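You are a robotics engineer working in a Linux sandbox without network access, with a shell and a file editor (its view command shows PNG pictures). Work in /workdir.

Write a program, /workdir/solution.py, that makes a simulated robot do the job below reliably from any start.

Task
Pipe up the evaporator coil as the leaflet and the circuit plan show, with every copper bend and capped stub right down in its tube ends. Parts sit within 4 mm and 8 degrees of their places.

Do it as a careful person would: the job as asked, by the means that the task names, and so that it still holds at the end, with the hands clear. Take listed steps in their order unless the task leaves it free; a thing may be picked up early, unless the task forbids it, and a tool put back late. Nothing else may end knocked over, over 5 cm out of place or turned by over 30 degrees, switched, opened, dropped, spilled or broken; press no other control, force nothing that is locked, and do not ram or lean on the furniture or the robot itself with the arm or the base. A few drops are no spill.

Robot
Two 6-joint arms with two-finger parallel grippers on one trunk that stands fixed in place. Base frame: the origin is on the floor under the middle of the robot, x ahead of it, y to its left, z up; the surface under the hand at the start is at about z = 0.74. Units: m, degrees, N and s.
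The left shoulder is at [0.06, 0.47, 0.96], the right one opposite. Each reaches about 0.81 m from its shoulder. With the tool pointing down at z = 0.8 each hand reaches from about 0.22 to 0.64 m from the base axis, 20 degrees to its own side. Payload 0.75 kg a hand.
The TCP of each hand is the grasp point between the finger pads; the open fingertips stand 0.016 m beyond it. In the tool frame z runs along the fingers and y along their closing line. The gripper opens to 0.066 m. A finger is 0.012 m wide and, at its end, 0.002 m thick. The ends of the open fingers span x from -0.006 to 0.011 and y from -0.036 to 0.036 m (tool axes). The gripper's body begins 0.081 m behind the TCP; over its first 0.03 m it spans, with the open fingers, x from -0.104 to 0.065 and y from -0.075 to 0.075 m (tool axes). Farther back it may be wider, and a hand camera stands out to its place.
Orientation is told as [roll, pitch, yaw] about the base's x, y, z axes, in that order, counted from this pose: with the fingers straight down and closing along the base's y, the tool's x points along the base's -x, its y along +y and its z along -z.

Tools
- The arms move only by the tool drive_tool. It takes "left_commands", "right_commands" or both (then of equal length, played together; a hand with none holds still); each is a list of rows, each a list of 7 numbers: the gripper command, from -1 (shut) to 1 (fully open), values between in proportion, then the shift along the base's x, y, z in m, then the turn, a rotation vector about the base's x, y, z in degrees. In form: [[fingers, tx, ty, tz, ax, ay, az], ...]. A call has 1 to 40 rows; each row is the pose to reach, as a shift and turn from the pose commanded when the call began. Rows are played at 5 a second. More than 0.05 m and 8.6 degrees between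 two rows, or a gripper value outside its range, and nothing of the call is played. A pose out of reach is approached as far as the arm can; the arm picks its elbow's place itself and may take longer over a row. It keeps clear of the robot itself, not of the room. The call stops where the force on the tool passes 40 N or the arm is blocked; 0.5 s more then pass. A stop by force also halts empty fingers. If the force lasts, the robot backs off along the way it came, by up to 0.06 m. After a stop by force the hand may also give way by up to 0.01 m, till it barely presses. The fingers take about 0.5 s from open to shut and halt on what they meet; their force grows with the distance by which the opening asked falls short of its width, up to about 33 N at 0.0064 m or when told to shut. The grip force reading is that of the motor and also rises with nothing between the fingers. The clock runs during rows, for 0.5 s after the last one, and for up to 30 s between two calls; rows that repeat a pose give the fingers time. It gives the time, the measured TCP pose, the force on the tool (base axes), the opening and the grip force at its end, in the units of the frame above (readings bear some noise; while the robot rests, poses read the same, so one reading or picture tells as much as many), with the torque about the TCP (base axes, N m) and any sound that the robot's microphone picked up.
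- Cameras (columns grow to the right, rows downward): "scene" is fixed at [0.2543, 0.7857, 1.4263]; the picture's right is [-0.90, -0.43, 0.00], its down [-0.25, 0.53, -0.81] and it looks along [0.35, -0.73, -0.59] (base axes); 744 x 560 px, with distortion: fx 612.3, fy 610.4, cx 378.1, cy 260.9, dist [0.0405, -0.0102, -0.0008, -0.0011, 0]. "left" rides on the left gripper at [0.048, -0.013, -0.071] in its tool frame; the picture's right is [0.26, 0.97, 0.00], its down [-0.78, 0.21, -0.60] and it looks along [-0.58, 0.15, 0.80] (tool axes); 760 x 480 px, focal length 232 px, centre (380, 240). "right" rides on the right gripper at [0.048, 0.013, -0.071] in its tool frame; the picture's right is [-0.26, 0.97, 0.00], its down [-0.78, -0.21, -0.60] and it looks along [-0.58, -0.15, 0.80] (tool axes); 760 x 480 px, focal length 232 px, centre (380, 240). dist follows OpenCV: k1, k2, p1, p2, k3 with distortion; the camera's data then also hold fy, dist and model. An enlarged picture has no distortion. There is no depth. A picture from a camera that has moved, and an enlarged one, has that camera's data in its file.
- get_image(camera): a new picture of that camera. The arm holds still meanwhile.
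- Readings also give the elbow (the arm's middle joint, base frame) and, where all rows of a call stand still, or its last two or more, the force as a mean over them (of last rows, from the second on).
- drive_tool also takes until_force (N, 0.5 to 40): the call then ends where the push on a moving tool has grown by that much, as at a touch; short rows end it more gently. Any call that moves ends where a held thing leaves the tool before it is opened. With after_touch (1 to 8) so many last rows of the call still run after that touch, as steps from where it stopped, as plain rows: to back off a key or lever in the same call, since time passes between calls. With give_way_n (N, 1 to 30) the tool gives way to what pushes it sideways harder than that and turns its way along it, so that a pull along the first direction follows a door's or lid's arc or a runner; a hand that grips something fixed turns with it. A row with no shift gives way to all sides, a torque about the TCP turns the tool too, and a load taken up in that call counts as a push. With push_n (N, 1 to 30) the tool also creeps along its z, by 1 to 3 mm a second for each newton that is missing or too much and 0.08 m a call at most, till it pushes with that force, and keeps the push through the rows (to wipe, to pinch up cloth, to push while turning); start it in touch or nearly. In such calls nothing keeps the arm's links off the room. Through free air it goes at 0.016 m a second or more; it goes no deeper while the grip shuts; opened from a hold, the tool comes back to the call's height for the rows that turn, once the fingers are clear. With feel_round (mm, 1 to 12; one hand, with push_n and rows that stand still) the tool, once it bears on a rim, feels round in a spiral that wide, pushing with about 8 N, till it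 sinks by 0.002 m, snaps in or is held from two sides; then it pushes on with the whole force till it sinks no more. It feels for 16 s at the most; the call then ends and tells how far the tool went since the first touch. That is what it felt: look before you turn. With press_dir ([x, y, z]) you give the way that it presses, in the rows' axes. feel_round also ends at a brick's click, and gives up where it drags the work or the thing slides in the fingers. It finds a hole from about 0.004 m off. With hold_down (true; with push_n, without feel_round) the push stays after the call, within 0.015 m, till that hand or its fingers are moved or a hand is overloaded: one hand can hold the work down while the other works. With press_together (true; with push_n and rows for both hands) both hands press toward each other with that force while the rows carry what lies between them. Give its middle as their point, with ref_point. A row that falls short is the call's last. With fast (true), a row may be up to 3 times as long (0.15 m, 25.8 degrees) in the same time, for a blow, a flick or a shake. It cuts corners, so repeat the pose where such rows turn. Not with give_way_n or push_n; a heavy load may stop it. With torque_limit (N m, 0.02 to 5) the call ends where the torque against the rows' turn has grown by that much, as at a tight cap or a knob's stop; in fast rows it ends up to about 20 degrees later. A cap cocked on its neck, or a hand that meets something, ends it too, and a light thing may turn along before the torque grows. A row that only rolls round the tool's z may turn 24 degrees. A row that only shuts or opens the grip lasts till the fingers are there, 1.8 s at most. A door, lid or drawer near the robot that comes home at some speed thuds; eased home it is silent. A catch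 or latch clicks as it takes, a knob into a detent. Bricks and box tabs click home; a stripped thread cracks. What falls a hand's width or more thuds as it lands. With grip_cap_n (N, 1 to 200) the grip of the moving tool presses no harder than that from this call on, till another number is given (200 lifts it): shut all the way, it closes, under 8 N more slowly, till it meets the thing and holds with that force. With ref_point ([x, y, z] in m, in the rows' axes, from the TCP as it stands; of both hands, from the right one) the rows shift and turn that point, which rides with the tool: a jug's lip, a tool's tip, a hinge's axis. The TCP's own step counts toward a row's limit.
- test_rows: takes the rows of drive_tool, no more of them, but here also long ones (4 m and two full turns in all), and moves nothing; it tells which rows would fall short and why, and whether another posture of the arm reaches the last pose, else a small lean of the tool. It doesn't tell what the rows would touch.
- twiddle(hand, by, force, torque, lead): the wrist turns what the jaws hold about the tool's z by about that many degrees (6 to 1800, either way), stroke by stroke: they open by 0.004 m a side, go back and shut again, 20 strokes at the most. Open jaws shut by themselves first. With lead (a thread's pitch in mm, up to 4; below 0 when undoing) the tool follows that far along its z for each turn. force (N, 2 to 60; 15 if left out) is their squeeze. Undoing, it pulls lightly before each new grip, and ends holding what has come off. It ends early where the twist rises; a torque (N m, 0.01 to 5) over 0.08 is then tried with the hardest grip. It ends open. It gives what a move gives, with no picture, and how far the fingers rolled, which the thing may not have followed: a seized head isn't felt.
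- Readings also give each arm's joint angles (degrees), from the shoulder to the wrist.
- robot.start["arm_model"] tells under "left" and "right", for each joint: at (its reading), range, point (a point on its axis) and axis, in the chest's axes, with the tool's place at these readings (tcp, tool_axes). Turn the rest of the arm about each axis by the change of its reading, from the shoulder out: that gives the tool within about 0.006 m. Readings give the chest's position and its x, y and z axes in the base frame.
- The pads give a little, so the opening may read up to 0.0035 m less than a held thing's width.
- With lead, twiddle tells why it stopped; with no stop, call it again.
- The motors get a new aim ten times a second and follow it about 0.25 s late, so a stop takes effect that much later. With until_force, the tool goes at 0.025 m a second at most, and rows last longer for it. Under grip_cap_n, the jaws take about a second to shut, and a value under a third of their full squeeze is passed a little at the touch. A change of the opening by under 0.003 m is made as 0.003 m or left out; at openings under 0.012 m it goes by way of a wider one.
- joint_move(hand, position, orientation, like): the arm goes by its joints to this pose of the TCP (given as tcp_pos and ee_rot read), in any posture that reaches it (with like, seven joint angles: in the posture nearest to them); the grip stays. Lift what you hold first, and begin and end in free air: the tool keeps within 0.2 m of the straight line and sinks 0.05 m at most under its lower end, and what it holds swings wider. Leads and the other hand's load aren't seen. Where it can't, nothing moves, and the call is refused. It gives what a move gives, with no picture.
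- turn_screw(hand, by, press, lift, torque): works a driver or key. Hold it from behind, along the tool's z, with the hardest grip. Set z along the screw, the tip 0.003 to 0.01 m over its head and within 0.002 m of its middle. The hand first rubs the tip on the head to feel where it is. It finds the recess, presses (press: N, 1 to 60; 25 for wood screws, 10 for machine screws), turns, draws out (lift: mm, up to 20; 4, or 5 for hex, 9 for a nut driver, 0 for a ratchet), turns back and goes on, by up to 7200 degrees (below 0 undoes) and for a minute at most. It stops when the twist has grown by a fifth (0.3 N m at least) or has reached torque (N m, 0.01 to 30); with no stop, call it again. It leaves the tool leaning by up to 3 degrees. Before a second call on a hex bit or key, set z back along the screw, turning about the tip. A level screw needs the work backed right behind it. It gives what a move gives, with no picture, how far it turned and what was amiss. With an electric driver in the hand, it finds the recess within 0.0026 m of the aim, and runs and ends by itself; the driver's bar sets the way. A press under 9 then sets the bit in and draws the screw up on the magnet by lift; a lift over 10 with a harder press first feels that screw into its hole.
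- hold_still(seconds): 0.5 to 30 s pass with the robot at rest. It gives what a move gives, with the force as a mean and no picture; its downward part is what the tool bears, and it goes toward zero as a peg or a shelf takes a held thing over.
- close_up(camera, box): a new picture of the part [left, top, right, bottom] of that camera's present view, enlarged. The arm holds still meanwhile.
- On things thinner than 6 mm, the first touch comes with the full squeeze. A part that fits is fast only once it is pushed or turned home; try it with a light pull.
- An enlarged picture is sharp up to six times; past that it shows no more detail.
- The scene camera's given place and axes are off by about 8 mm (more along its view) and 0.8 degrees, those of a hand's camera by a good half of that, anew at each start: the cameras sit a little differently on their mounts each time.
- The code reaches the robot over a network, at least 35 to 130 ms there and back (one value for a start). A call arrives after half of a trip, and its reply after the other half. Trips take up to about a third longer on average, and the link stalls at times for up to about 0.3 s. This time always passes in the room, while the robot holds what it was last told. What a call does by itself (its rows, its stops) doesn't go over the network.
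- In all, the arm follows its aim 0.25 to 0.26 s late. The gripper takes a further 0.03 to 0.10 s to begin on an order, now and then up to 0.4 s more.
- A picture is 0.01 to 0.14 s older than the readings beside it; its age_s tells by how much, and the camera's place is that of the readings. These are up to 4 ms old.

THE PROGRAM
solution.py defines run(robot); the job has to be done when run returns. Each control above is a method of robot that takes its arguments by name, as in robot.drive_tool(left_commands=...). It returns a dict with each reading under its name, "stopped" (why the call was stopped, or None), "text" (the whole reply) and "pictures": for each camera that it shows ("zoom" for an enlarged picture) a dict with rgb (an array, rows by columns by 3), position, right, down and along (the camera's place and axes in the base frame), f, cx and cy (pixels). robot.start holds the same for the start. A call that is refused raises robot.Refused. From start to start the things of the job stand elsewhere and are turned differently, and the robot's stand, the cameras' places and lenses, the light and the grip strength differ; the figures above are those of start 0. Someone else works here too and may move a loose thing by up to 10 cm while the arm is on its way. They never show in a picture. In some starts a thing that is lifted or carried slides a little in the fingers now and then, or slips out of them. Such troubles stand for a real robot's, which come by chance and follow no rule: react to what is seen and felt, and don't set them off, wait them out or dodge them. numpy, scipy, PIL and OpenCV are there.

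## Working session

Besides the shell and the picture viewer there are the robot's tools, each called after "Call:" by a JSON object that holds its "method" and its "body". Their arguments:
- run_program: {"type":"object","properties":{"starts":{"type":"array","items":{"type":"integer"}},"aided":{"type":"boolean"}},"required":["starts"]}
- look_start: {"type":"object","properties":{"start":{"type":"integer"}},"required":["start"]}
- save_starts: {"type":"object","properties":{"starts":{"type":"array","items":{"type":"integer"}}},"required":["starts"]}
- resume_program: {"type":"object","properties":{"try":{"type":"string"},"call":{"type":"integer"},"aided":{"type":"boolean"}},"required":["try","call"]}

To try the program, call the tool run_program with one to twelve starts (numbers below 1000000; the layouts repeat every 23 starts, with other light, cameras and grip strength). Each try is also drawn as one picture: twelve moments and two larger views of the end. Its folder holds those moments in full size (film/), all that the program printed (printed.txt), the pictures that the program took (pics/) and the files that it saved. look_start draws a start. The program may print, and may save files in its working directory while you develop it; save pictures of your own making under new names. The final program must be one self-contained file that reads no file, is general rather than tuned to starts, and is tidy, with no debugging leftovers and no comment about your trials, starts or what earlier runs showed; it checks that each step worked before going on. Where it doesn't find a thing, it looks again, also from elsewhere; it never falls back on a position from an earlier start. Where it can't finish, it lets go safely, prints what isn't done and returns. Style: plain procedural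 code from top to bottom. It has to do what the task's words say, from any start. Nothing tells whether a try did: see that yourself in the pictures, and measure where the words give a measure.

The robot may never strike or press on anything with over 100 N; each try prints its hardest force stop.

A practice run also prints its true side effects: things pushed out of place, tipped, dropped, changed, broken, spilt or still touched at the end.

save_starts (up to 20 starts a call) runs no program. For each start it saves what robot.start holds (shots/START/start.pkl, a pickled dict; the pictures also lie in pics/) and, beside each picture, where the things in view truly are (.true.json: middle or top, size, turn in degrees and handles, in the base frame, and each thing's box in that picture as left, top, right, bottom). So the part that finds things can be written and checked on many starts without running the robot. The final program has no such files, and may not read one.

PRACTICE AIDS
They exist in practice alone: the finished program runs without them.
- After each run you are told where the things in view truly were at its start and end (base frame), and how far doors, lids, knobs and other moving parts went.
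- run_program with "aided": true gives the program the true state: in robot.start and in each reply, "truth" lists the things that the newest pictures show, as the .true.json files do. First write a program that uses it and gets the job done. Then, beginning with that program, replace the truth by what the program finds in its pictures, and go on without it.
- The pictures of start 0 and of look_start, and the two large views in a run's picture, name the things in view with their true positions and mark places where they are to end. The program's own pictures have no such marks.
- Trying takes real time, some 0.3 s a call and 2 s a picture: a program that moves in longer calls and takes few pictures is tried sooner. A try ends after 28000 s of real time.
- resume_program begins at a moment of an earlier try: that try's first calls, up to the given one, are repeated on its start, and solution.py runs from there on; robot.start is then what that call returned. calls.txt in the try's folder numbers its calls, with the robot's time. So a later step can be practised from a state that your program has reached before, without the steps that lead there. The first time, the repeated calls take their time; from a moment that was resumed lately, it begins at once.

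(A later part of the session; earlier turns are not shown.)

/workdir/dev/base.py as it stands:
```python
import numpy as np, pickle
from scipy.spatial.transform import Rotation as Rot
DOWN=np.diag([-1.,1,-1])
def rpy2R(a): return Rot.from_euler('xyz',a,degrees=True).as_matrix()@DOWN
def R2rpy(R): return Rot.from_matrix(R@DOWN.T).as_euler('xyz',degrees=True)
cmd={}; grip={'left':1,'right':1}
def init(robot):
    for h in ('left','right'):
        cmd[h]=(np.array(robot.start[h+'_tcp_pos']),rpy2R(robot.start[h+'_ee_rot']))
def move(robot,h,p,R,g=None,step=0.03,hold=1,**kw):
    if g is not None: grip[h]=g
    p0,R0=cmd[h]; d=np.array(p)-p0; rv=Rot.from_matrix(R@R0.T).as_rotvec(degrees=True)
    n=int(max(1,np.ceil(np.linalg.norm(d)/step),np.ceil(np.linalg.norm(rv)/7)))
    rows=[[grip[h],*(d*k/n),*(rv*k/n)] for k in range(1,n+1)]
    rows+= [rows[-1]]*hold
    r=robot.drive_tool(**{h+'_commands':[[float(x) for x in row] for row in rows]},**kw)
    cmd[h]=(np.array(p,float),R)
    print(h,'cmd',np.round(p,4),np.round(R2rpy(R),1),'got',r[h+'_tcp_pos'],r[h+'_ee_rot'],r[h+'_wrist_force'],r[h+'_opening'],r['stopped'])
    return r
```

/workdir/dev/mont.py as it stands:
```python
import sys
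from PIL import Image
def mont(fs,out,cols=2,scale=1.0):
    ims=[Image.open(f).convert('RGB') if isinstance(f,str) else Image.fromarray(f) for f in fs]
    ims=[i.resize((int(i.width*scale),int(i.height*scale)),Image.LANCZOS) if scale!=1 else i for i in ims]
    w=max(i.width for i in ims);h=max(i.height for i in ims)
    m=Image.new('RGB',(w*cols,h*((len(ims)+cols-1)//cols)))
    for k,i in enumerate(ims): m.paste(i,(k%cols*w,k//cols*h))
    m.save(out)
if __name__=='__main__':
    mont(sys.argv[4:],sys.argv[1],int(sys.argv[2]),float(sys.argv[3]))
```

View /workdir/pics/a.png

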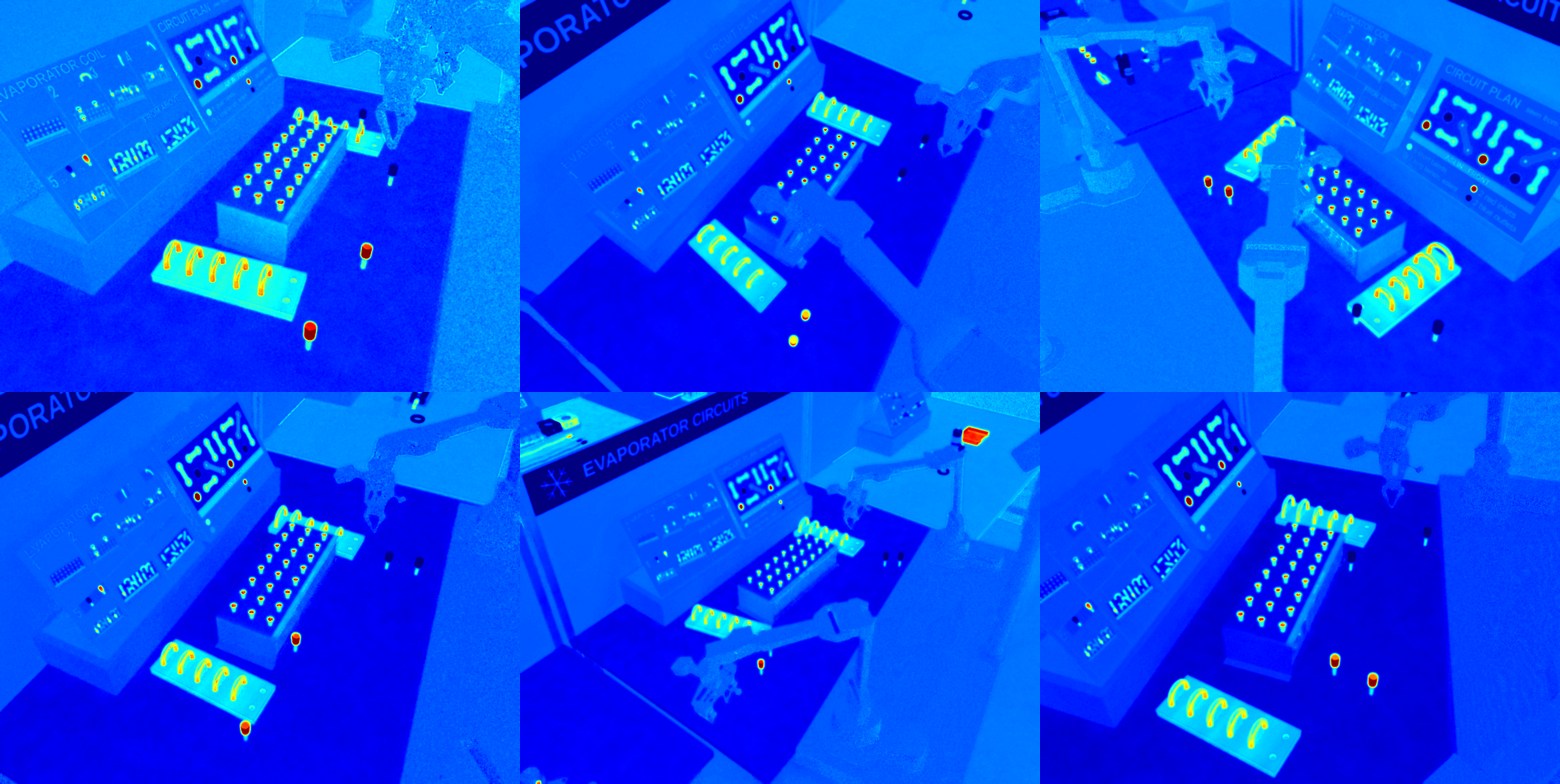

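```bash
cd /workdir; cat > dev/vis.py <<'E'
import numpy as np, cv2, json
from PIL import Image
from scipy.spatial.transform import Rotation as Rot
from scipy.ndimage import map_coordinates
PITCH=0.052
UP=np.array([0,0,1.])
def unit(v): return v/np.maximum(np.linalg.norm(v,axis=-1,keepdims=True),1e-12)
def pose(R,p):
    T=np.eye(4);T[:3,:3]=R;T[:3,3]=p;return T
def flat(x,y,z,yaw): return pose(Rot.from_rotvec([0,0,yaw]).as_matrix(),[x,y,z])
def apply(T,X): return np.asarray(X)@T[:3,:3].T+T[:3,3]
def inv(T): return pose(T[:3,:3].T,-T[:3,:3].T@T[:3,3])
def nudge(T,d,about):
    R=Rot.from_rotvec(d[3:]).as_matrix()
    return pose(R,about+d[:3]-R@about)@T
def load(path):
    c=json.load(open(path+'.json')); c['rgb']=np.array(Image.open(path+'.png').convert('RGB')); return c
def view_of(pic):
    rgb=pic['rgb']
    if 'dist' in pic:
        K=np.array([[pic['f'],0,pic['cx']],[0,pic['fy'],pic['cy']],[0,0,1]]);K2=K.copy();K2[1,1]=pic['f']
        rgb=cv2.undistort(rgb,K,np.array(pic['dist'],float),None,K2)
    R=Rot.from_matrix(np.array([pic['right'],pic['down'],pic['along']]).T).as_matrix()
    return dict(T=pose(R,pic['position']),f=pic['f'],c=np.array([pic['cx'],pic['cy']]),rgb=rgb,img=cv2.GaussianBlur(rgb.astype(np.float32),(0,0),0.7))
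def project(v,X):
    q=apply(inv(v['T']),X)
    return v['f']*q[...,:2]/np.maximum(q[...,2:],1e-3)+v['c'],q[...,2]
def sample(img,uv):
    s=uv.shape[:-1]; m=uv.reshape(-1,2).astype(np.float32)
    n=len(m); k=-(-n//1000)*1000; mm=np.zeros((k,2),np.float32); mm[:n]=m
    o=cv2.remap(img,mm.reshape(-1,1000,2),None,cv2.INTER_LINEAR,borderMode=cv2.BORDER_CONSTANT)
    return o.reshape(k,*img.shape[2:])[:n].reshape(*s,*img.shape[2:])
def hue(rgb):
    f=np.log(rgb+8); return f[...,0]-f[...,1], f[...,1]-f[...,2]
E
cat > dev/c.py <<'E'
import sys; sys.path.insert(0,'dev')
from vis import *
import pickle
from mont import mont
G=np.array([[(1-r)*PITCH,(3.5-k)*PITCH,0] for r in range(3) for k in range(8)])
out=[];res={}
for i in range(12):
    s=pickle.load(open(f'shots/{i}/start.pkl','rb'))
    v=view_of(s['pictures']['scene'])
    a,b=hue(v['img'])
    best=None
    xs=np.arange(0.3,0.9,0.002); ys=np.arange(-.5,.5,0.002)
    X=np.stack([*np.meshgrid(xs,ys,indexing='ij'),np.full((len(xs),len(ys)),0.86)],-1)
    m=sample(np.clip(a,0,.4),project(v,X)[0])
    m=cv2.GaussianBlur(m,(0,0),2)-cv2.GaussianBlur(m,(0,0),8)
    for yaw in np.radians(np.arange(-25,25,.5)):
        K=np.zeros((121,221),np.float32)
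        g=np.round(apply(flat(0,0,0,yaw),G)/0.002).astype(int)
        K[g[:,0]+60,g[:,1]+110]=1
        c=cv2.filter2D(m,-1,K,borderType=cv2.BORDER_CONSTANT)
        j=np.unravel_index(c.argmax(),c.shape)
        if best is None or c[j]>best[0]: best=(c[j],xs[j[0]],ys[j[1]],yaw)
    print(i,np.round(best[:3],3),np.degrees(best[3]).round(1)); res[i]=best[1:]
    im=v['rgb'].copy()
    for u in project(v,apply(flat(best[1],best[2],.86,best[3]),G))[0]: cv2.circle(im,tuple(np.round(u).astype(int)),2,(0,255,0),-1)
    out.append(im)
pickle.dump(res,open('dev/coils.pkl','wb'))
mont(out,'pics/a.png',4,0.55)
E
python3 dev/c.py
```

```text
Traceback (most recent call last):
  File "/workdir/dev/c.py", line 19, in <module>
    K[g[:,0]+60,g[:,1]+110]=1
    ~^^^^^^^^^^^^^^^^^^^^^^
IndexError: index 122 is out of bounds for axis 0 with size 121
```

View /workdir/pics/a.png

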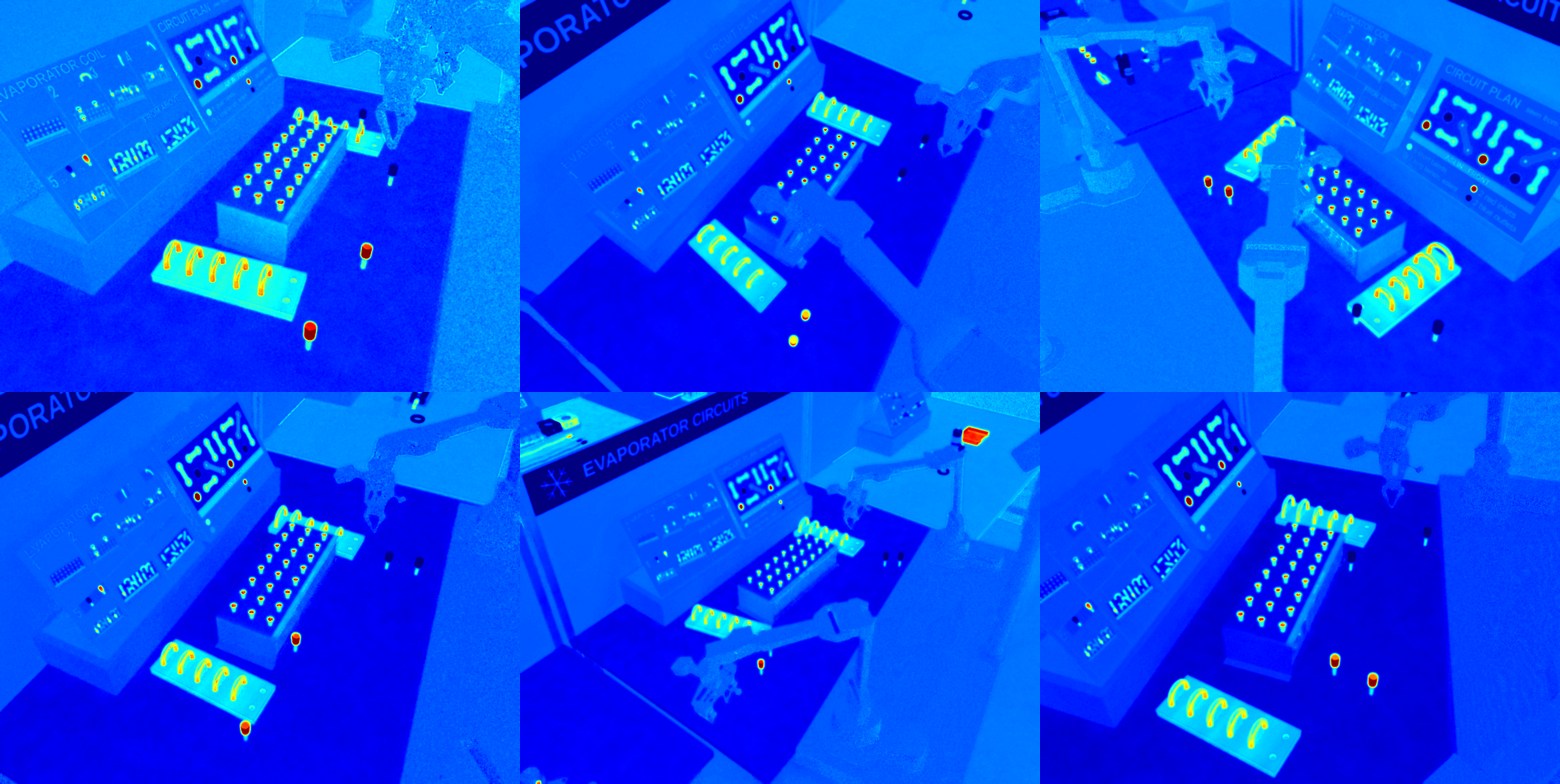

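```bash
cd /workdir; sed -i 's/np.zeros((121,221)/np.zeros((141,221)/; s/g\[:,0\]+60/g[:,0]+70/' dev/c.py; python3 dev/c.py
```

```text
0 [ 5.75   0.58  -0.058] -0.5
1 [ 6.206  0.602 -0.048] -1.0
2 [4.181 0.578 0.06 ] -2.0
3 [ 3.873  0.516 -0.046] -6.5
4 [4.873 0.548 0.052] -3.5
5 [4.228 0.556 0.112] 6.5
6 [ 6.316  0.626 -0.038] 0.0
7 [ 4.949  0.59  -0.068] 1.5
8 [ 4.801  0.576 -0.086] -3.5
9 [ 3.659  0.536 -0.052] -7.5
10 [ 5.3    0.554 -0.138] -6.5
11 [ 5.942  0.548 -0.06 ] -10.0
```

```bash
cd /workdir; cat >> dev/vis.py <<'E'

# ---- bodies: chains of circles (centre, axis, radius)
def turned(profile,colour,at=(0,0,0)):
    z,r=np.array(profile,float).T
    return dict(c=np.outer(z,UP)+at,a=np.tile(UP,(len(z),1)),r=r,rims=np.arange(len(z)),colour=colour)
TUBE_R=0.00625; LEG=0.0245
def bend_body(span,r=None,leg=None):
    r=r or TUBE_R; leg=leg or LEG
    t=np.linspace(0,np.pi,17)
    c=np.r_[[[span/2,0,0]],np.c_[span/2*np.cos(t),0*t,leg+span/2*np.sin(t)],[[-span/2,0,0]]]
    a=np.r_[[UP],np.c_[-np.sin(t),0*t,np.cos(t)],[-UP]]
    return dict(c=c,a=a,r=np.full(len(c),r),rims=np.array([0,len(c)-1]),colour='copper')
def placed(b,T): return dict(b,c=apply(T,b['c']),a=b['a']@T[:3,:3].T)
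def circles(b,n=20):
    e1=unit(np.cross(b['a'],[0.36,0.93,0.05]));e2=np.cross(b['a'],e1)
    t=np.linspace(0,2*np.pi,n,endpoint=False)[None,:,None]
    N=e1[:,None]*np.cos(t)+e2[:,None]*np.sin(t)
    return b['c'][:,None]+b['r'][:,None,None]*N,N
def outline(b,eye,step=0.003):
    """points, tangents, outward hints"""
    X,N=circles(b)
    k=b['rims']
    P=[X[k].reshape(-1,3)];Tn=[np.cross(b['a'][k][:,None],N[k]).reshape(-1,3)];O=[N[k].reshape(-1,3)];tag=[np.repeat(k,X.shape[1])*1.0]
    seg=np.linalg.norm(np.diff(b['c'],axis=0),axis=1)
    i=np.concatenate([j+(np.arange(n)+.5)/n for j,n in enumerate(np.round(seg/step).astype(int))])
    j=i.astype(int);w=(i-j)[:,None]
    c=b['c'][j]*(1-w)+b['c'][j+1]*w;a=unit(b['a'][j]*(1-w)+b['a'][j+1]*w);r=b['r'][j][:,None]*(1-w)+b['r'][j+1][:,None]*w
    slope=((b['r'][j+1]-b['r'][j])/seg[j])[:,None]
    d=eye-c;h=(d*a).sum(1,keepdims=True);d=d-h*a;L=np.linalg.norm(d,axis=1,keepdims=True)
    cs=(r+slope*h)/np.maximum(L,1e-6);ok=np.abs(cs[:,0])<0.95
    e1=unit(d);e2=np.cross(a,e1)
    for s in (1,-1):
        n=cs*e1+s*np.sqrt(np.clip(1-cs**2,0,1))*e2
        P.append((c+r*n)[ok]);Tn.append((a+slope*n)[ok]);O.append(n[ok]);tag.append(j[ok]+.5)
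    return np.concatenate(P),np.concatenate(Tn),np.concatenate(O),np.concatenate(tag)
def paint(v,bodies):
    lab=np.zeros(v['img'].shape[:2],np.uint8)
    eye=v['T'][:3,3]; items=[]
    for k,b in enumerate(bodies):
        uv,z=project(v,circles(b)[0])
        if z.min()<0.01 or (uv.reshape(-1,2).max(0)<0).any() or (uv.reshape(-1,2).min(0)>lab.shape[::-1]).any(): continue
        d=np.linalg.norm((b['c'][1:]+b['c'][:-1])/2-eye,axis=1)
        items+=[(d[j],k,uv[j:j+2].reshape(-1,2)) for j in range(len(d))]
    for _,k,uv in sorted(items,key=lambda x:-x[0]):
        cv2.fillConvexPoly(lab,cv2.convexHull(np.round(uv*16).astype(np.int32)),k+1,8,4)
    return lab
def likeness(rgb,colour):
    a,b=hue(rgb)
    if colour=='copper': return np.clip((a-0.15)/0.2,0,1)
def edges(v,bodies,which,reach):
    lab=paint(v,bodies);H,W=lab.shape
    cols=np.array(['none']+[b['colour'] for b in bodies])
    seen=set(np.unique(lab)-1)
    which=[k for k in which if k in seen]
    parts=[outline(bodies[k],v['T'][:3,3]) for k in which]
    X,Tn,O,tag=[np.concatenate(x) for x in zip(*parts)]
    own=np.concatenate([np.full(len(p[0]),k+1) for k,p in zip(which,parts)])
    uv,z=project(v,X)
    t=unit(project(v,X+1e-4*Tn)[0]-uv);n=np.c_[t[:,1],-t[:,0]]
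    def at(p):
        p=np.round(p).astype(int);return lab[p[:,1].clip(0,H-1),p[:,0].clip(0,W-1)]
    n[at(uv+2.5*n)==own]*=-1
    ok=(z>0.02)&(uv>4).all(1)&(uv<[W-5,H-5]).all(1)&(at(uv-1.5*n)==own)&(at(uv+1.5*n)!=own)&(cols[at(uv+3*n)]!=cols[own])&(cols[at(uv+1.5*n)]!=cols[own])
    X,uv,n,own,tag,z=X[ok],uv[ok],n[ok],own[ok],tag[ok],z[ok]
    S=int(np.ceil(reach))+4
    s=np.arange(-S,S+.1,0.5)
    prof=sample(v['img'],uv[:,None]+s[None,:,None]*n[:,None])
    g=np.linalg.norm(prof[:,2:]-prof[:,:-2],axis=2)[:,4:-4]; s=s[5:-5]
    lk=likeness(prof,'copper'); a,b=hue(prof)
    jump=np.clip(a[:,:-10]-a[:,10:],0,0.4)/0.4
    dark=prof.max(2)[:,10:]<60
    sc=np.sqrt(g)*lk[:,:-10]*jump*~dark*np.exp(-0.5*(s/reach)**2)
    peak=np.zeros_like(g,bool);peak[:,1:-1]=(g[:,1:-1]>=g[:,:-2])&(g[:,1:-1]>g[:,2:])
    sc*=peak
    j=sc.argmax(1).clip(1,len(s)-2);i=np.arange(len(j))
    d=s[j]+0.25*(g[i,j-1]-g[i,j+1])/np.minimum(g[i,j-1]-2*g[i,j]+g[i,j+1],-1e-6)
    ok=sc[i,j]>1.0
    return dict(X=X[ok],n=n[ok],d=d[ok],uv=uv[ok],own=own[ok],tag=tag[ok],z=z[ok],total=len(X))
def rows(v,e,about):
    """d(offset along normal)/d(shift, turn) of the points"""
    R=v['T'][:3,:3];q=apply(inv(v['T']),e['X']);n=e['n']
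    g=(v['f']/q[:,2:]*np.c_[n,-(n*q[:,:2]).sum(1)/q[:,2]])@R.T
    return np.c_[g,np.cross(e['X']-about,g)]
def solve(J,d,scale,prior,off):
    x=np.zeros(J.shape[1])
    for it in range(6):
        r=d-J@x;w=1/(1+(r/scale)**2)**(1 if it<2 else 2)
        A=J.T@(J*w[:,None])+prior
        x=np.linalg.solve(A,J.T@(w*d)-prior@off)
    return x,d-J@x,A
def register(v,bodies,reaches,sig=(0.01,0.05)):
    prior=np.diag(1/np.repeat(sig,3)**2);off=np.zeros(6)
    for reach in reaches:
        e=edges(v,bodies,range(len(bodies)),reach)
        eye=v['T'][:3,3]
        x,r,A=solve(-rows(v,e,eye),e['d'],max(1,reach/3),prior,off)
        v['T']=nudge(v['T'],x,eye);off+=x
    e['r']=r
    return e
def draw(v,e=None,bodies=None,k=2):
    im=cv2.resize(v['rgb'],None,fx=k,fy=k,interpolation=cv2.INTER_CUBIC)
    if bodies:
        lab=paint(dict(v,f=v['f']*k,c=(v['c']+.5)*k-.5,img=im),bodies)
        im[(lab!=np.roll(lab,1,0))|(lab!=np.roll(lab,1,1))]=(0,255,255)
    if e is not None:
        for u,r in zip(e['uv']+e['d'][:,None]*e['n'],e['r']): cv2.circle(im,tuple(np.round((u+.5)*k-.5).astype(int)),1,(0,255,0) if abs(r)<1.2 else (255,0,255),-1)
    return im
GRID=np.array([[(1-r)*PITCH,(3.5-k)*PITCH,0] for r in range(3) for k in range(8)])
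E
cat > dev/d.py <<'E'
import sys; sys.path.insert(0,'dev')
from vis import *
from mont import mont
prof=[(-0.022,0.007),(-0.018,0.007),(-0.015,0.008),(-0.004,0.008),(0,0.01)]
C=flat(0.577,-0.05,0.866,-0.007)
bodies=[placed(turned(prof,'copper',g),C) for g in GRID]
out=[]
for f,z in (('002_left','003_zoom'),('005_left','006_zoom')):
    v=view_of(load('runs/003_start0/pics/'+f));T0=v['T'].copy()
    out.append(draw(v,None,bodies,1))
    e=register(v,bodies,[20,20,12,12,8,5,3,3])
    D=v['T']@inv(T0)
    print(v['T'][:3,3]-T0[:3,3],Rot.from_matrix(D[:3,:3]).as_rotvec(degrees=True),len(e['d']),e['total'],np.median(np.abs(e['r'])))
    out.append(draw(v,e,bodies,1))
    w=view_of(load('runs/003_start0/pics/'+z));w['T']=v['T']
    e=register(w,bodies,[8,5,3,3])
    out.append(draw(w,e,bodies,1))
mont([out[i] for i in (0,3,1,4,2,5)],'pics/a.png',2)
E
python3 dev/d.py
```

```text
[ 0.0114725   0.00109138 -0.01530883] [-3.72390821  0.56921308  0.07231937] 223 682 0.9915178036358347
[ 0.01625575 -0.00574262 -0.00065778] [0.97263396 0.40516844 0.4234691 ] 601 874 0.6461518006381374
```

View /workdir/pics/a.png

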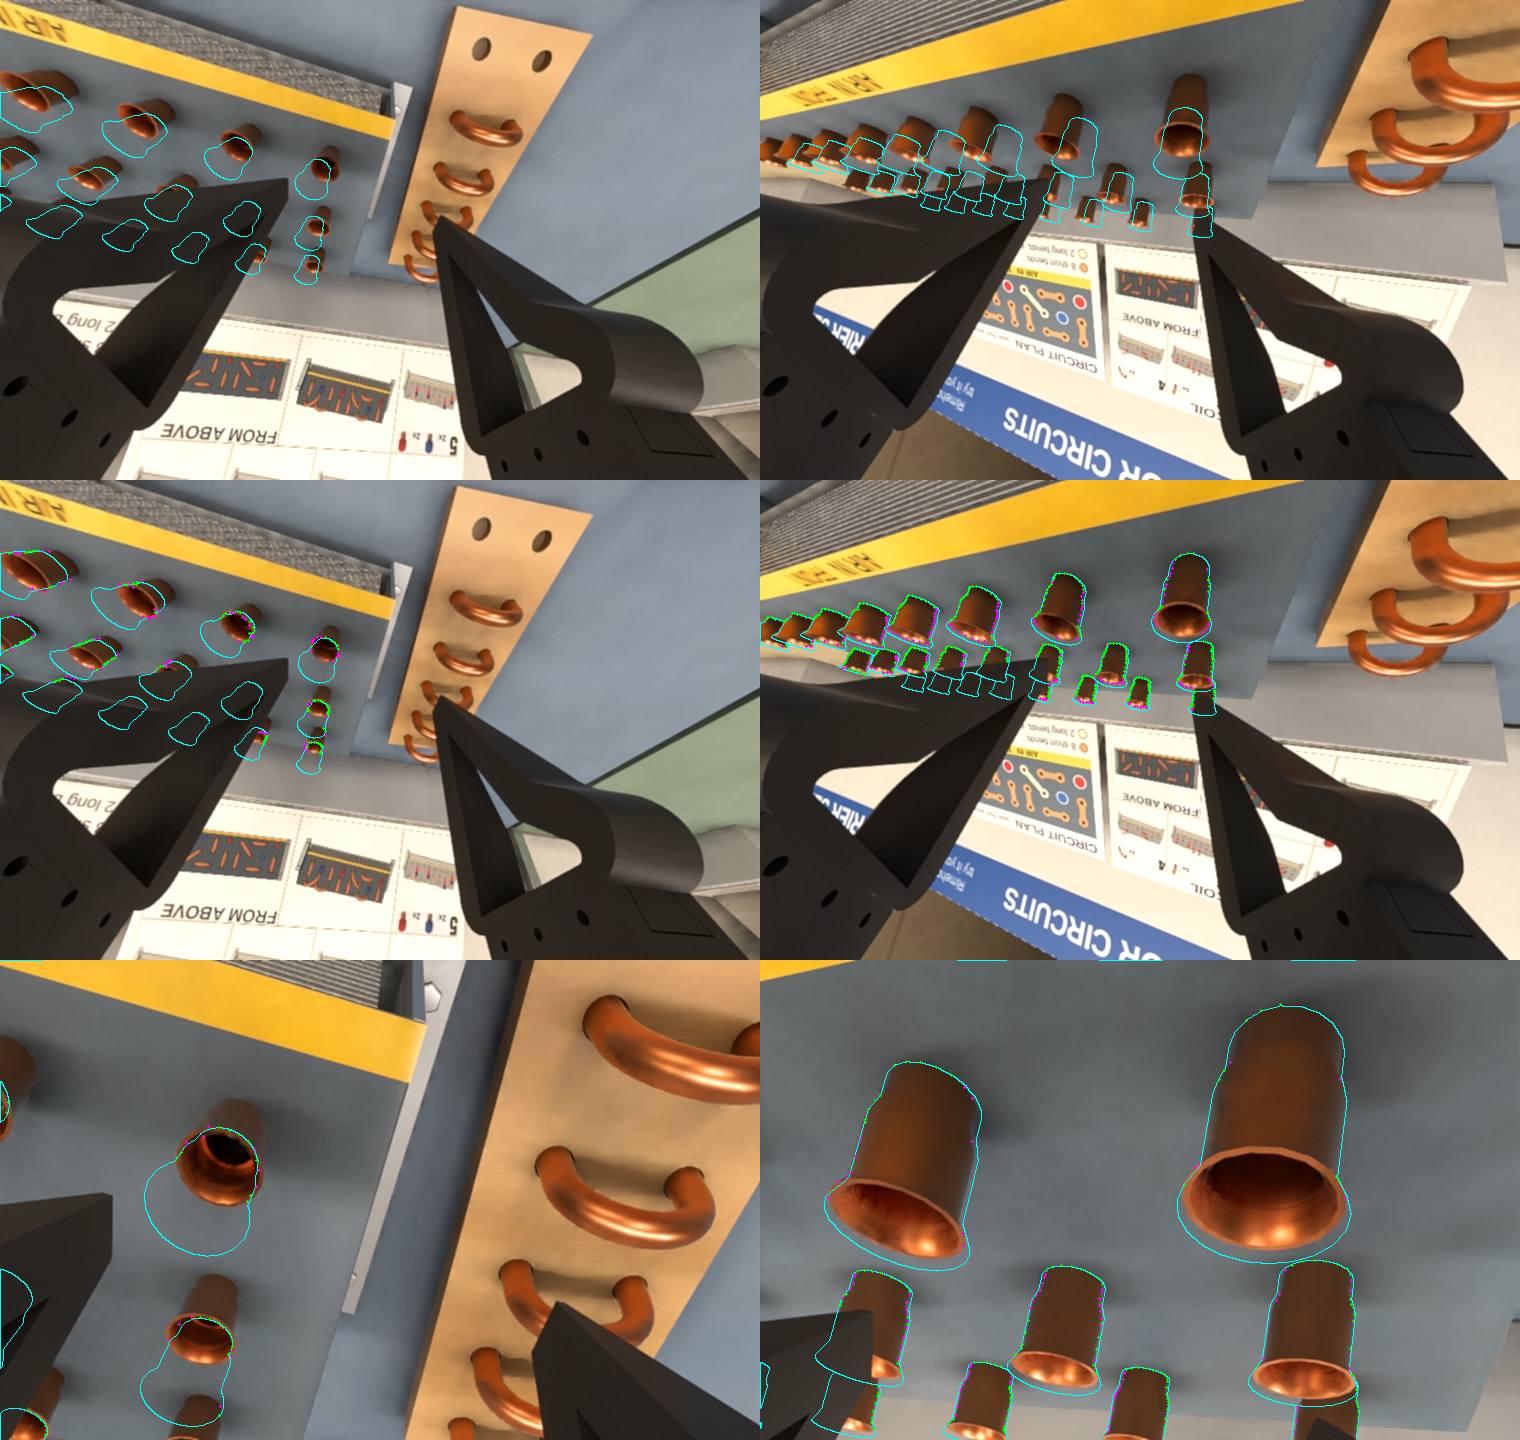

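```bash
cd /workdir; cat > dev/b.py <<'E'
import sys; sys.path.insert(0,'dev')
from vis import *
from mont import mont
out=[]
for f in ('runs/003_start0/pics/002_left','runs/003_start0/pics/003_zoom','runs/003_start0/pics/005_left','runs/001_start0/pics/003_zoom','shots/8/pics/000_scene','shots/5/pics/000_right'):
    v=view_of(load(f))
    a,b=hue(v['img']);k=a-.5*b
    out.append(cv2.applyColorMap(np.clip((k+.1)/.5*255,0,255).astype(np.uint8),cv2.COLORMAP_JET)[...,::-1].copy())
mont(out,'pics/a.png',3,0.7)
E
python3 dev/b.py
```

```text
(no output)
```

View /workdir/pics/a.png

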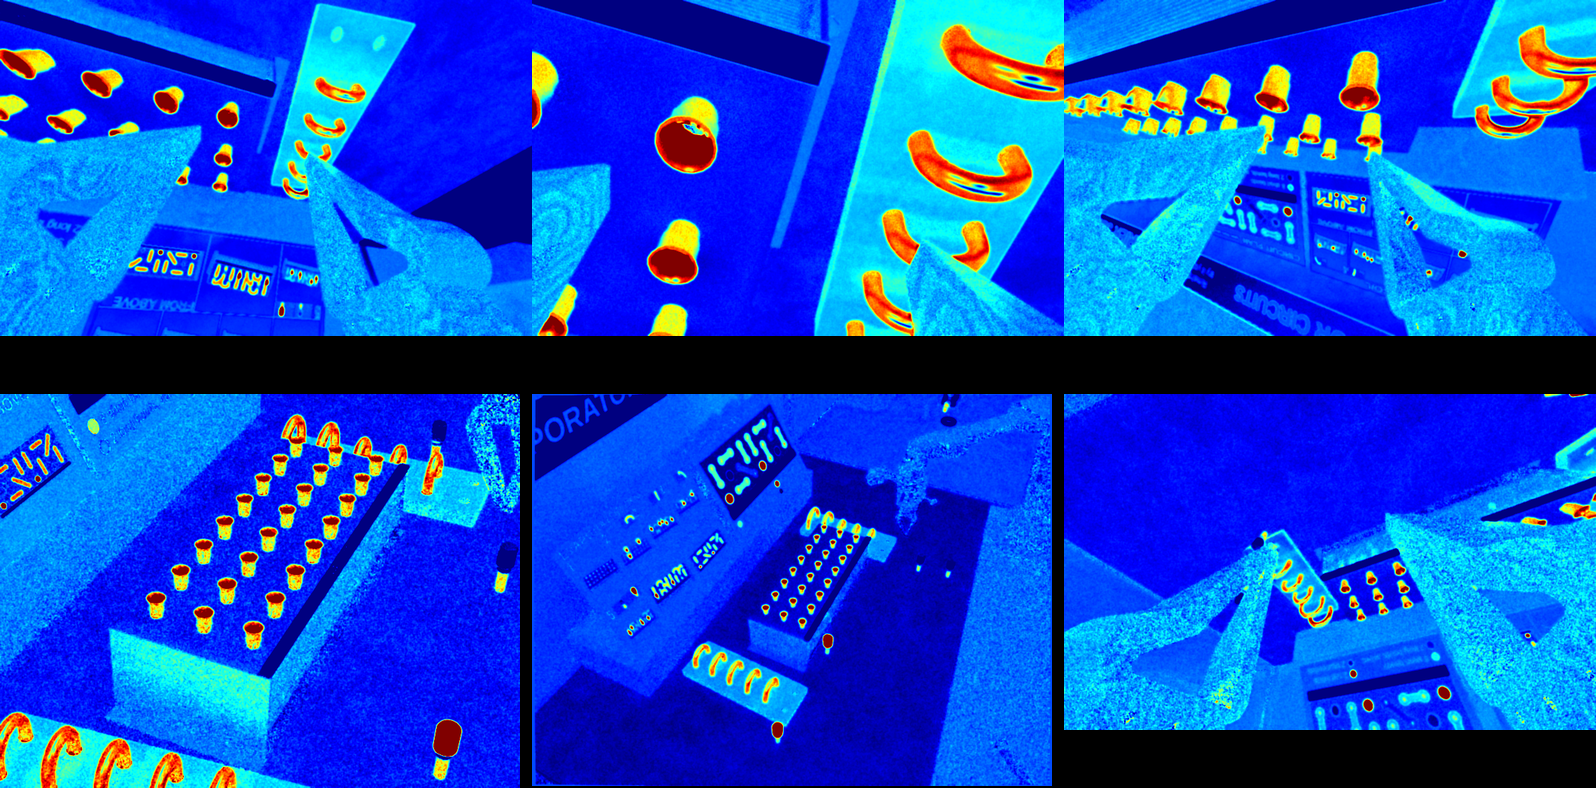

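```bash
cd /workdir; cat > dev/vis.py <<'E'
import numpy as np, cv2, json
from PIL import Image
from scipy.spatial.transform import Rotation as Rot
PITCH=0.052
UP=np.array([0,0,1.])
rng=np.random.default_rng(0)
def unit(v): return v/np.maximum(np.linalg.norm(v,axis=-1,keepdims=True),1e-12)
def pose(R,p):
    T=np.eye(4);T[:3,:3]=R;T[:3,3]=p;return T
def flat(x,y,z,yaw): return pose(Rot.from_rotvec([0,0,yaw]).as_matrix(),[x,y,z])
def apply(T,X): return np.asarray(X)@T[:3,:3].T+T[:3,3]
def inv(T): return pose(T[:3,:3].T,-T[:3,:3].T@T[:3,3])
def nudge(T,d,about):
    R=Rot.from_rotvec(d[3:]).as_matrix()
    return pose(R,about+d[:3]-R@about)@T
def gap(A,B):
    return np.r_[A[:3,3]-B[:3,3],Rot.from_matrix(A[:3,:3]@B[:3,:3].T).as_rotvec()]
def ramp(x,a,b): return np.clip((x-a)/(b-a),0,1)
def load(path):
    c=json.load(open(path+'.json')); c['rgb']=np.array(Image.open(path+'.png').convert('RGB')); return c
def hue(rgb):
    f=np.log(rgb+8); return f[...,0]-f[...,1], f[...,1]-f[...,2]
def balance(pic):
    img=cv2.blur(pic['rgb'].astype(np.float32),(5,5));a,b=hue(img)
    table=(a<-.03)&(b<-.02)&(a>-.35)&(b>-.35)&(img[...,1]>70)
    g=np.array([125,142,160])/np.median(img[table],0)
    return (g/g.mean()).astype(np.float32)
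def view_of(pic,gain=np.float32(1)):
    rgb=pic['rgb']
    if 'dist' in pic:
        K=np.array([[pic['f'],0,pic['cx']],[0,pic['fy'],pic['cy']],[0,0,1]]);K2=K.copy();K2[1,1]=pic['f']
        rgb=cv2.undistort(rgb,K,np.array(pic['dist'],float),None,K2)
    R=Rot.from_matrix(np.array([pic['right'],pic['down'],pic['along']]).T).as_matrix()
    img=cv2.GaussianBlur(rgb.astype(np.float32)*gain,(0,0),0.7)
    a,b=hue(cv2.GaussianBlur(img,(0,0),0.6));k=a-.5*b;top=img.max(2)
    red=ramp(a-1.5*b,.35,.5)*ramp(a,.45,.6)*ramp(top,90,120)
    like=dict(copper=ramp(k,.08,.18)*ramp(a+b,.15,.3)*ramp(top,25,45)*(1-red),red=red,blue=ramp(-a-b,.5,.7),
              wood=ramp(a+b,.3,.5)*ramp(k,-.2,-.1)*ramp(top,60,90)*ramp(k,.22,.14))
    dark=ramp(top,80,60)*ramp(a,-.1,-.03)*(1-like['copper'])
    return dict(T=pose(R,pic['position']),f=pic['f'],c=np.array([pic['cx'],pic['cy']])-PIX,rgb=rgb,img=img,like=like,dark=dark)
PIX=0.5
def project(v,X):
    q=apply(inv(v['T']),X)
    return v['f']*q[...,:2]/np.maximum(q[...,2:],1e-3)+v['c'],q[...,2]
def sample(img,uv):
    m=uv.reshape(-1,2);n=len(m)
    m=np.r_[m,np.zeros((1000-n%1000,2))].astype(np.float32).reshape(-1,1000,2)
    return cv2.remap(img,m,None,cv2.INTER_LINEAR).reshape(-1,*img.shape[2:])[:n].reshape(uv.shape[:-1]+img.shape[2:])

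# ---- bodies: chains of circles (centre, axis, radius)
def tube(c,a,r,rims,colour,layer=1):
    e1=unit(np.cross(a,[0.36,0.93,0.05]));e2=np.cross(a,e1)
    t=np.linspace(0,2*np.pi,20,endpoint=False)[None,:,None]
    N=e1[:,None]*np.cos(t)+e2[:,None]*np.sin(t)
    rings=c[:,None]+r[:,None,None]*N
    return dict(c=c,a=a,r=r,rings=rings,X=rings[rims].reshape(-1,3),along=np.cross(a[rims][:,None],N[rims]).reshape(-1,3),tag=np.repeat(rims,20)*1.0,colour=colour,layer=layer,T=np.eye(4))
def turned(profile,colour,at=(0,0,0)):
    z,r=np.array(profile,float).T
    return tube(np.outer(z,UP)+at,np.tile(UP,(len(z),1)),r,np.arange(len(z)),colour)
TUBE_R=0.00625; LEG=0.0245
def bend_body(span,r=None,leg=None,sunk=0):
    r=r or TUBE_R; leg=leg or LEG
    t=np.linspace(0,np.pi,17)
    c=np.r_[[[span/2,0,sunk]],np.c_[span/2*np.cos(t),0*t,leg+span/2*np.sin(t)],[[-span/2,0,sunk]]]
    a=np.r_[[UP],np.c_[-np.sin(t),0*t,np.cos(t)],[-UP]]
    return tube(c,a,np.full(len(c),r),np.array([] if sunk else [0,len(c)-1],int),'copper')
def slab(lo,hi,colour):
    ring=np.array([[lo[0],lo[1]],[hi[0],lo[1]],[hi[0],hi[1]],[lo[0],hi[1]]])
    rings=np.array([np.c_[ring,np.full(4,z)] for z in (lo[2],hi[2])])
    X,along=[],[]
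    for p,q in zip(rings.reshape(-1,3),np.roll(rings,1,1).reshape(-1,3)):
        n=int(np.linalg.norm(q-p)/0.006)
        X.append(p+np.outer((np.arange(n)+.5)/n,q-p));along.append(np.tile(unit(q-p),(n,1)))
    X=np.concatenate(X)
    return dict(rings=rings,X=X,along=np.concatenate(along),tag=np.zeros(len(X)),colour=colour,layer=0,T=np.eye(4))
def put(bodies,T): return [dict(b,T=T) for b in bodies]
def outline(b,eye,step=0.003):
    P,Tn,tag=[b['X']],[b['along']],[b['tag']]
    if 'r' in b:
        seg=np.linalg.norm(np.diff(b['c'],axis=0),axis=1)
        i=np.concatenate([j+(np.arange(n)+.5)/n for j,n in enumerate(np.round(seg/step).astype(int))])
        j=i.astype(int);w=(i-j)[:,None]
        c=b['c'][j]*(1-w)+b['c'][j+1]*w;a=unit(b['a'][j]*(1-w)+b['a'][j+1]*w);r=b['r'][j][:,None]*(1-w)+b['r'][j+1][:,None]*w
        slope=((b['r'][j+1]-b['r'][j])/seg[j])[:,None]
        d=apply(inv(b['T']),eye)-c;h=(d*a).sum(1,keepdims=True);d=d-h*a;L=np.linalg.norm(d,axis=1,keepdims=True)
        cs=(r+slope*h)/np.maximum(L,1e-6);ok=np.abs(cs[:,0])<0.95
        e1=unit(d);e2=np.cross(a,e1)
        for s in (1,-1):
            n=cs*e1+s*np.sqrt(np.clip(1-cs**2,0,1))*e2
            P.append((c+r*n)[ok]);Tn.append((a+slope*n)[ok]);tag.append(j[ok]+.5)
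    return apply(b['T'],np.concatenate(P)),np.concatenate(Tn)@b['T'][:3,:3].T,np.concatenate(tag)
def paint(v,bodies):
    lab=np.zeros(v['img'].shape[:2],np.uint8)
    eye=v['T'][:3,3]; items=[]
    for k,b in enumerate(bodies):
        X=apply(b['T'],b['rings'])
        uv,z=project(v,X)
        if z.min()<0.01 or (uv.reshape(-1,2).max(0)<0).any() or (uv.reshape(-1,2).min(0)>lab.shape[::-1]).any(): continue
        d=np.linalg.norm((X[1:]+X[:-1]).mean(1)/2-eye,axis=1)-10*b['layer']
        items+=[(d[j],k,uv[j:j+2].reshape(-1,2)) for j in range(len(d))]
    for _,k,uv in sorted(items,key=lambda x:-x[0]):
        cv2.fillConvexPoly(lab,cv2.convexHull(np.round(uv*16).astype(np.int32)),k+1,8,4)
    return lab
def contour(v,bodies,which=None):
    lab=paint(v,bodies);H,W=lab.shape
    cols=np.array(['none']+[b['colour'] for b in bodies])
    which=[k-1 for k in np.flatnonzero(np.bincount(lab.ravel())) if k and (which is None or k-1 in which)] or [0]
    parts=[outline(bodies[k],v['T'][:3,3]) for k in which]
    X,Tn,tag=[np.concatenate(x) for x in zip(*parts)]
    own=np.concatenate([np.full(len(p[0]),k+1) for k,p in zip(which,parts)])
    uv,z=project(v,X)
    t=unit(project(v,X+1e-4*Tn)[0]-uv);n=np.c_[t[:,1],-t[:,0]]
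    def at(p):
        p=np.round(p).astype(int);return lab[p[:,1].clip(0,H-1),p[:,0].clip(0,W-1)]
    n[at(uv+2.5*n)==own]*=-1
    ok=(z>0.02)&(uv>4).all(1)&(uv<[W-5,H-5]).all(1)&(at(uv-1.5*n)==own)&(cols[at(uv+3*n)]!=cols[own])&(cols[at(uv+1.5*n)]!=cols[own])
    return {k:x[ok] for k,x in dict(X=X,uv=uv,n=n,own=own,tag=tag,z=z,colour=cols[own]).items()}
def edges(v,bodies,which,reach):
    """reach in m at the point"""
    e=contour(v,bodies,which)
    px=np.clip(reach*v['f']/e['z'],1.5,25)[:,None]
    S=int(np.ceil(px.max(initial=2)))+4
    s=np.arange(-S,S+.1,0.5)
    line=e['uv'][:,None]+s[None,:,None]*e['n'][:,None]
    prof=sample(v['img'],line)
    lk=np.zeros(line.shape[:2],np.float32)
    for colour in set(e['colour']):
        m=e['colour']==colour;lk[m]=sample(v['like'][colour],line[m])
    g=np.linalg.norm(prof[:,2:]-prof[:,:-2],axis=2)[:,4:-4]; s=s[5:-5]
    dark=sample(v['dark'],line)
    sc=g**.3*np.clip(lk[:,:-10]-lk[:,10:],0,1)*(1-dark[:,10:])*np.exp(-0.5*(s/px)**2)*(g>3)
    sc[:,1:-1]*=(g[:,1:-1]>=g[:,:-2])&(g[:,1:-1]>g[:,2:]);sc[:,[0,-1]]=0
    j=sc.argmax(1).clip(1,len(s)-2);i=np.arange(len(j))
    e['d']=s[j]+0.25*(g[i,j-1]-g[i,j+1])/np.minimum(g[i,j-1]-2*g[i,j]+g[i,j+1],-1e-6)
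    e['px']=px[:,0]
    ok=sc[i,j]>0.5
    free=(sample(v['dark'],e['uv']+3*e['n'])<.5)&(sample(v['dark'],e['uv']-3*e['n'])<.5)
    return dict({k:x[ok] for k,x in e.items()},total=int((free|ok).sum()))
def rows(v,e,about):
    """d(offset along normal)/d(shift, turn) of the points"""
    R=v['T'][:3,:3];q=apply(inv(v['T']),e['X']);n=e['n']
    g=(v['f']/q[:,2:]*np.c_[n,-(n*q[:,:2]).sum(1)/q[:,2]])@R.T
    return np.c_[g,np.cross(e['X']-about,g)]
def solve(J,d,scale,prior,off):
    x=np.zeros(J.shape[1])
    for it in range(6):
        r=d-J@x;w=1/(1+(r/scale)**2)**(1 if it<2 else 2)
        A=J.T@(J*w[:,None])+prior
        x=np.linalg.solve(A,J.T@(w*d)-prior@off)
    return x,d-J@x,A
def search(views,bodies,which,about,sig,count=600,rounds=5):
    """coarse: the shift and turn of the bodies that lays them best on their colour"""
    sets=[]
    for v in views:
        e=contour(v,bodies,which)
        k=rng.permutation(len(e['X']))[:250];e={a:x[k] for a,x in e.items()}
        sets.append((v,e,rows(v,e,about),))
    mean=np.zeros(6);cov=np.diag(np.array(sig)**2)
    for it in range(rounds):
        D=np.r_[[mean],rng.multivariate_normal(mean,cov,count)]
        R=Rot.from_rotvec(D[:,3:]).as_matrix()
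        score=-0.5*((D/sig)**2).sum(1)
        for v,e,_ in sets:
            uv=project(v,(e['X']-about)@R.transpose(0,2,1)+(about+D[:,:3])[:,None])[0]
            off=e['n']*((0.005-0.003*it/rounds)*v['f']/e['z'])[:,None]
            for colour in set(e['colour']):
                m=e['colour']==colour
                score+=(sample(v['like'][colour],uv[:,m]-off[m])*(1-sample(v['like'][colour],uv[:,m]+off[m]))).sum(1)
        top=D[np.argsort(-score)[:count//25]]
        mean=top[:5].mean(0) if it else top.mean(0);cov=np.cov(top.T)*1.3+np.diag(np.array(sig)**2)*0.003
    return top[0]
def register(v,bodies,reaches,sig=(0.01,0.05),coarse=True,about=None):
    sig=np.repeat(sig,3)
    about=v['T'][:3,3]+0.09*v['T'][:3,2] if about is None else about
    off=np.zeros(6)
    if coarse:
        d=search([v],bodies,None,about,sig,1500)
        v['T']=inv(nudge(np.eye(4),d,about))@v['T'];off-=d
    prior=np.diag(1/sig**2)
    for reach in reaches:
        e=edges(v,bodies,None,reach)
        x,r,A=solve(-rows(v,e,about),e['d'],np.maximum(.8,e['px']/3),prior,off)
        v['T']=nudge(v['T'],x,about);off+=x
    e['r']=r
    return e
def draw(v,e=None,bodies=None,k=2):
    im=cv2.resize(v['rgb'],None,fx=k,fy=k,interpolation=cv2.INTER_CUBIC)
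    if bodies:
        lab=paint(dict(v,f=v['f']*k,c=(v['c']+.5)*k-.5,img=im),bodies)
        im[(lab!=np.roll(lab,1,0))|(lab!=np.roll(lab,1,1))]=(0,255,255)
    if e is not None:
        for u,r in zip(e['uv']+e['d'][:,None]*e['n'],e['r']): cv2.circle(im,tuple(np.round((u+.5)*k-.5).astype(int)),1,(0,255,0) if abs(r)<1.2 else (255,0,255),-1)
    return im
GRID=np.array([[(1-r)*PITCH,(3.5-k)*PITCH,0] for r in range(3) for k in range(8)])
E
cat > dev/d.py <<'E'
import sys,time; sys.path.insert(0,'dev')
from vis import *
from mont import mont
prof=[(-0.020,0.007),(-0.016,0.007),(-0.013,0.0078),(-0.003,0.0078),(0,0.0096)]
C=flat(0.577,-0.05,0.866,-0.007)
bodies=put([turned(prof,'copper',g) for g in GRID],C)
out=[]
gain=balance(load('runs/003_start0/pics/000_left'))
for f,z in (('002_left','003_zoom'),('005_left','006_zoom')):
    v=view_of(load('runs/003_start0/pics/'+f),gain);T0=v['T'].copy()
    t=time.time()
    e=register(v,bodies,[.003,.002,.001,.001],(0.012,0.04))
    print(gap(v['T'],T0)*[1e3,1e3,1e3,57.3,57.3,57.3],len(e['d']),e['total'],np.median(np.abs(e['r'])),time.time()-t)
    out.append(draw(v,e,bodies,1))
    w=view_of(load('runs/003_start0/pics/'+z),gain);w['T']=v['T']
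    e=register(w,bodies,[.001,.0005,.0005],coarse=False)
    print(gap(w['T'],T0)*[1e3,1e3,1e3,57.3,57.3,57.3],len(e['d']),e['total'],np.median(np.abs(e['r'])),time.time()-t)
    out.append(draw(w,e,bodies,1))
    for t in np.unique(e['tag']):
        m=e['tag']==t; print(t,m.sum(),np.round(np.median(e['r'][m]*e['z'][m]/w['f'])*1e3,2),end=' | ')
    print()
mont(out,'pics/a.png',2)
E
python3 dev/d.py
cat dev/base.py > solution.py; cat >> solution.py <<'E'
def run(robot):
    init(robot)
    rs=np.random.default_rng(1); log=[]
    for h,s in (('left',1),('right',-1)):
        move(robot,h,[0.45,s*0.17,1.0],rpy2R([0,-15,-s*30]),g=-0.6)
        for k in range(16):
            az=rs.uniform(-70,0)*s; tilt=rs.uniform(10,55); roll=rs.uniform(-70,70)
            R=Rot.from_euler('ZYZ',[az,-tilt,roll],degrees=True).as_matrix()@DOWN
            p=np.array([0.06,0.47*s,0])+np.r_[np.array([np.cos(.72),-s*np.sin(.72)])*rs.uniform(.5,.56),0]+[rs.uniform(-.03,.03),rs.uniform(-.03,.03),rs.uniform(.95,.99)]+0.2*R[:,2]*[1,1,0]
            r=move(robot,h,p,R,hold=2)
            pic=robot.get_image(camera=h)['pictures'][h]
            log.append(dict(h=h,cmd=cmd[h],r={k:v for k,v in r.items() if k!='truth'},pic=pic))
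        move(robot,h,[0.35,s*0.35,1.05],rpy2R([0,0,0]))
    pickle.dump(log,open('calib.pkl','wb'))
E
```

```text
[10.86218504 -8.5062365   9.31984127  0.68452536  0.81238648  0.12015562] 386 407 0.5160970790442024 0.27024221420288086
[11.06628137 -8.89181977 10.25291419  0.84876148  0.93834565  0.06246002] 91 115 0.47682443538662994 0.32752490043640137
0.0 29 -0.03 | 0.5 4 -0.58 | 1.0 4 -0.02 | 1.5 5 -0.14 | 2.0 10 -0.03 | 2.5 5 -0.14 | 3.0 1 0.18 | 3.5 1 -0.21 | 4.0 32 -0.17 | 
[16.45846287 -6.19643296  0.70592657  0.9487362   0.38263696  0.39633508] 651 687 0.4308820204883123 0.25557446479797363
[16.18452946 -6.52737596  0.19924896  1.03972471  0.0613249   0.46660612] 268 285 0.7235177069025949 0.32015061378479004
0.0 70 0.05 | 0.5 13 -0.64 | 1.0 17 -0.3 | 1.5 17 -0.09 | 2.0 27 -0.01 | 2.5 39 -0.09 | 3.0 7 -0.09 | 3.5 12 -0.35 | 4.0 66 -0.06 | 
```

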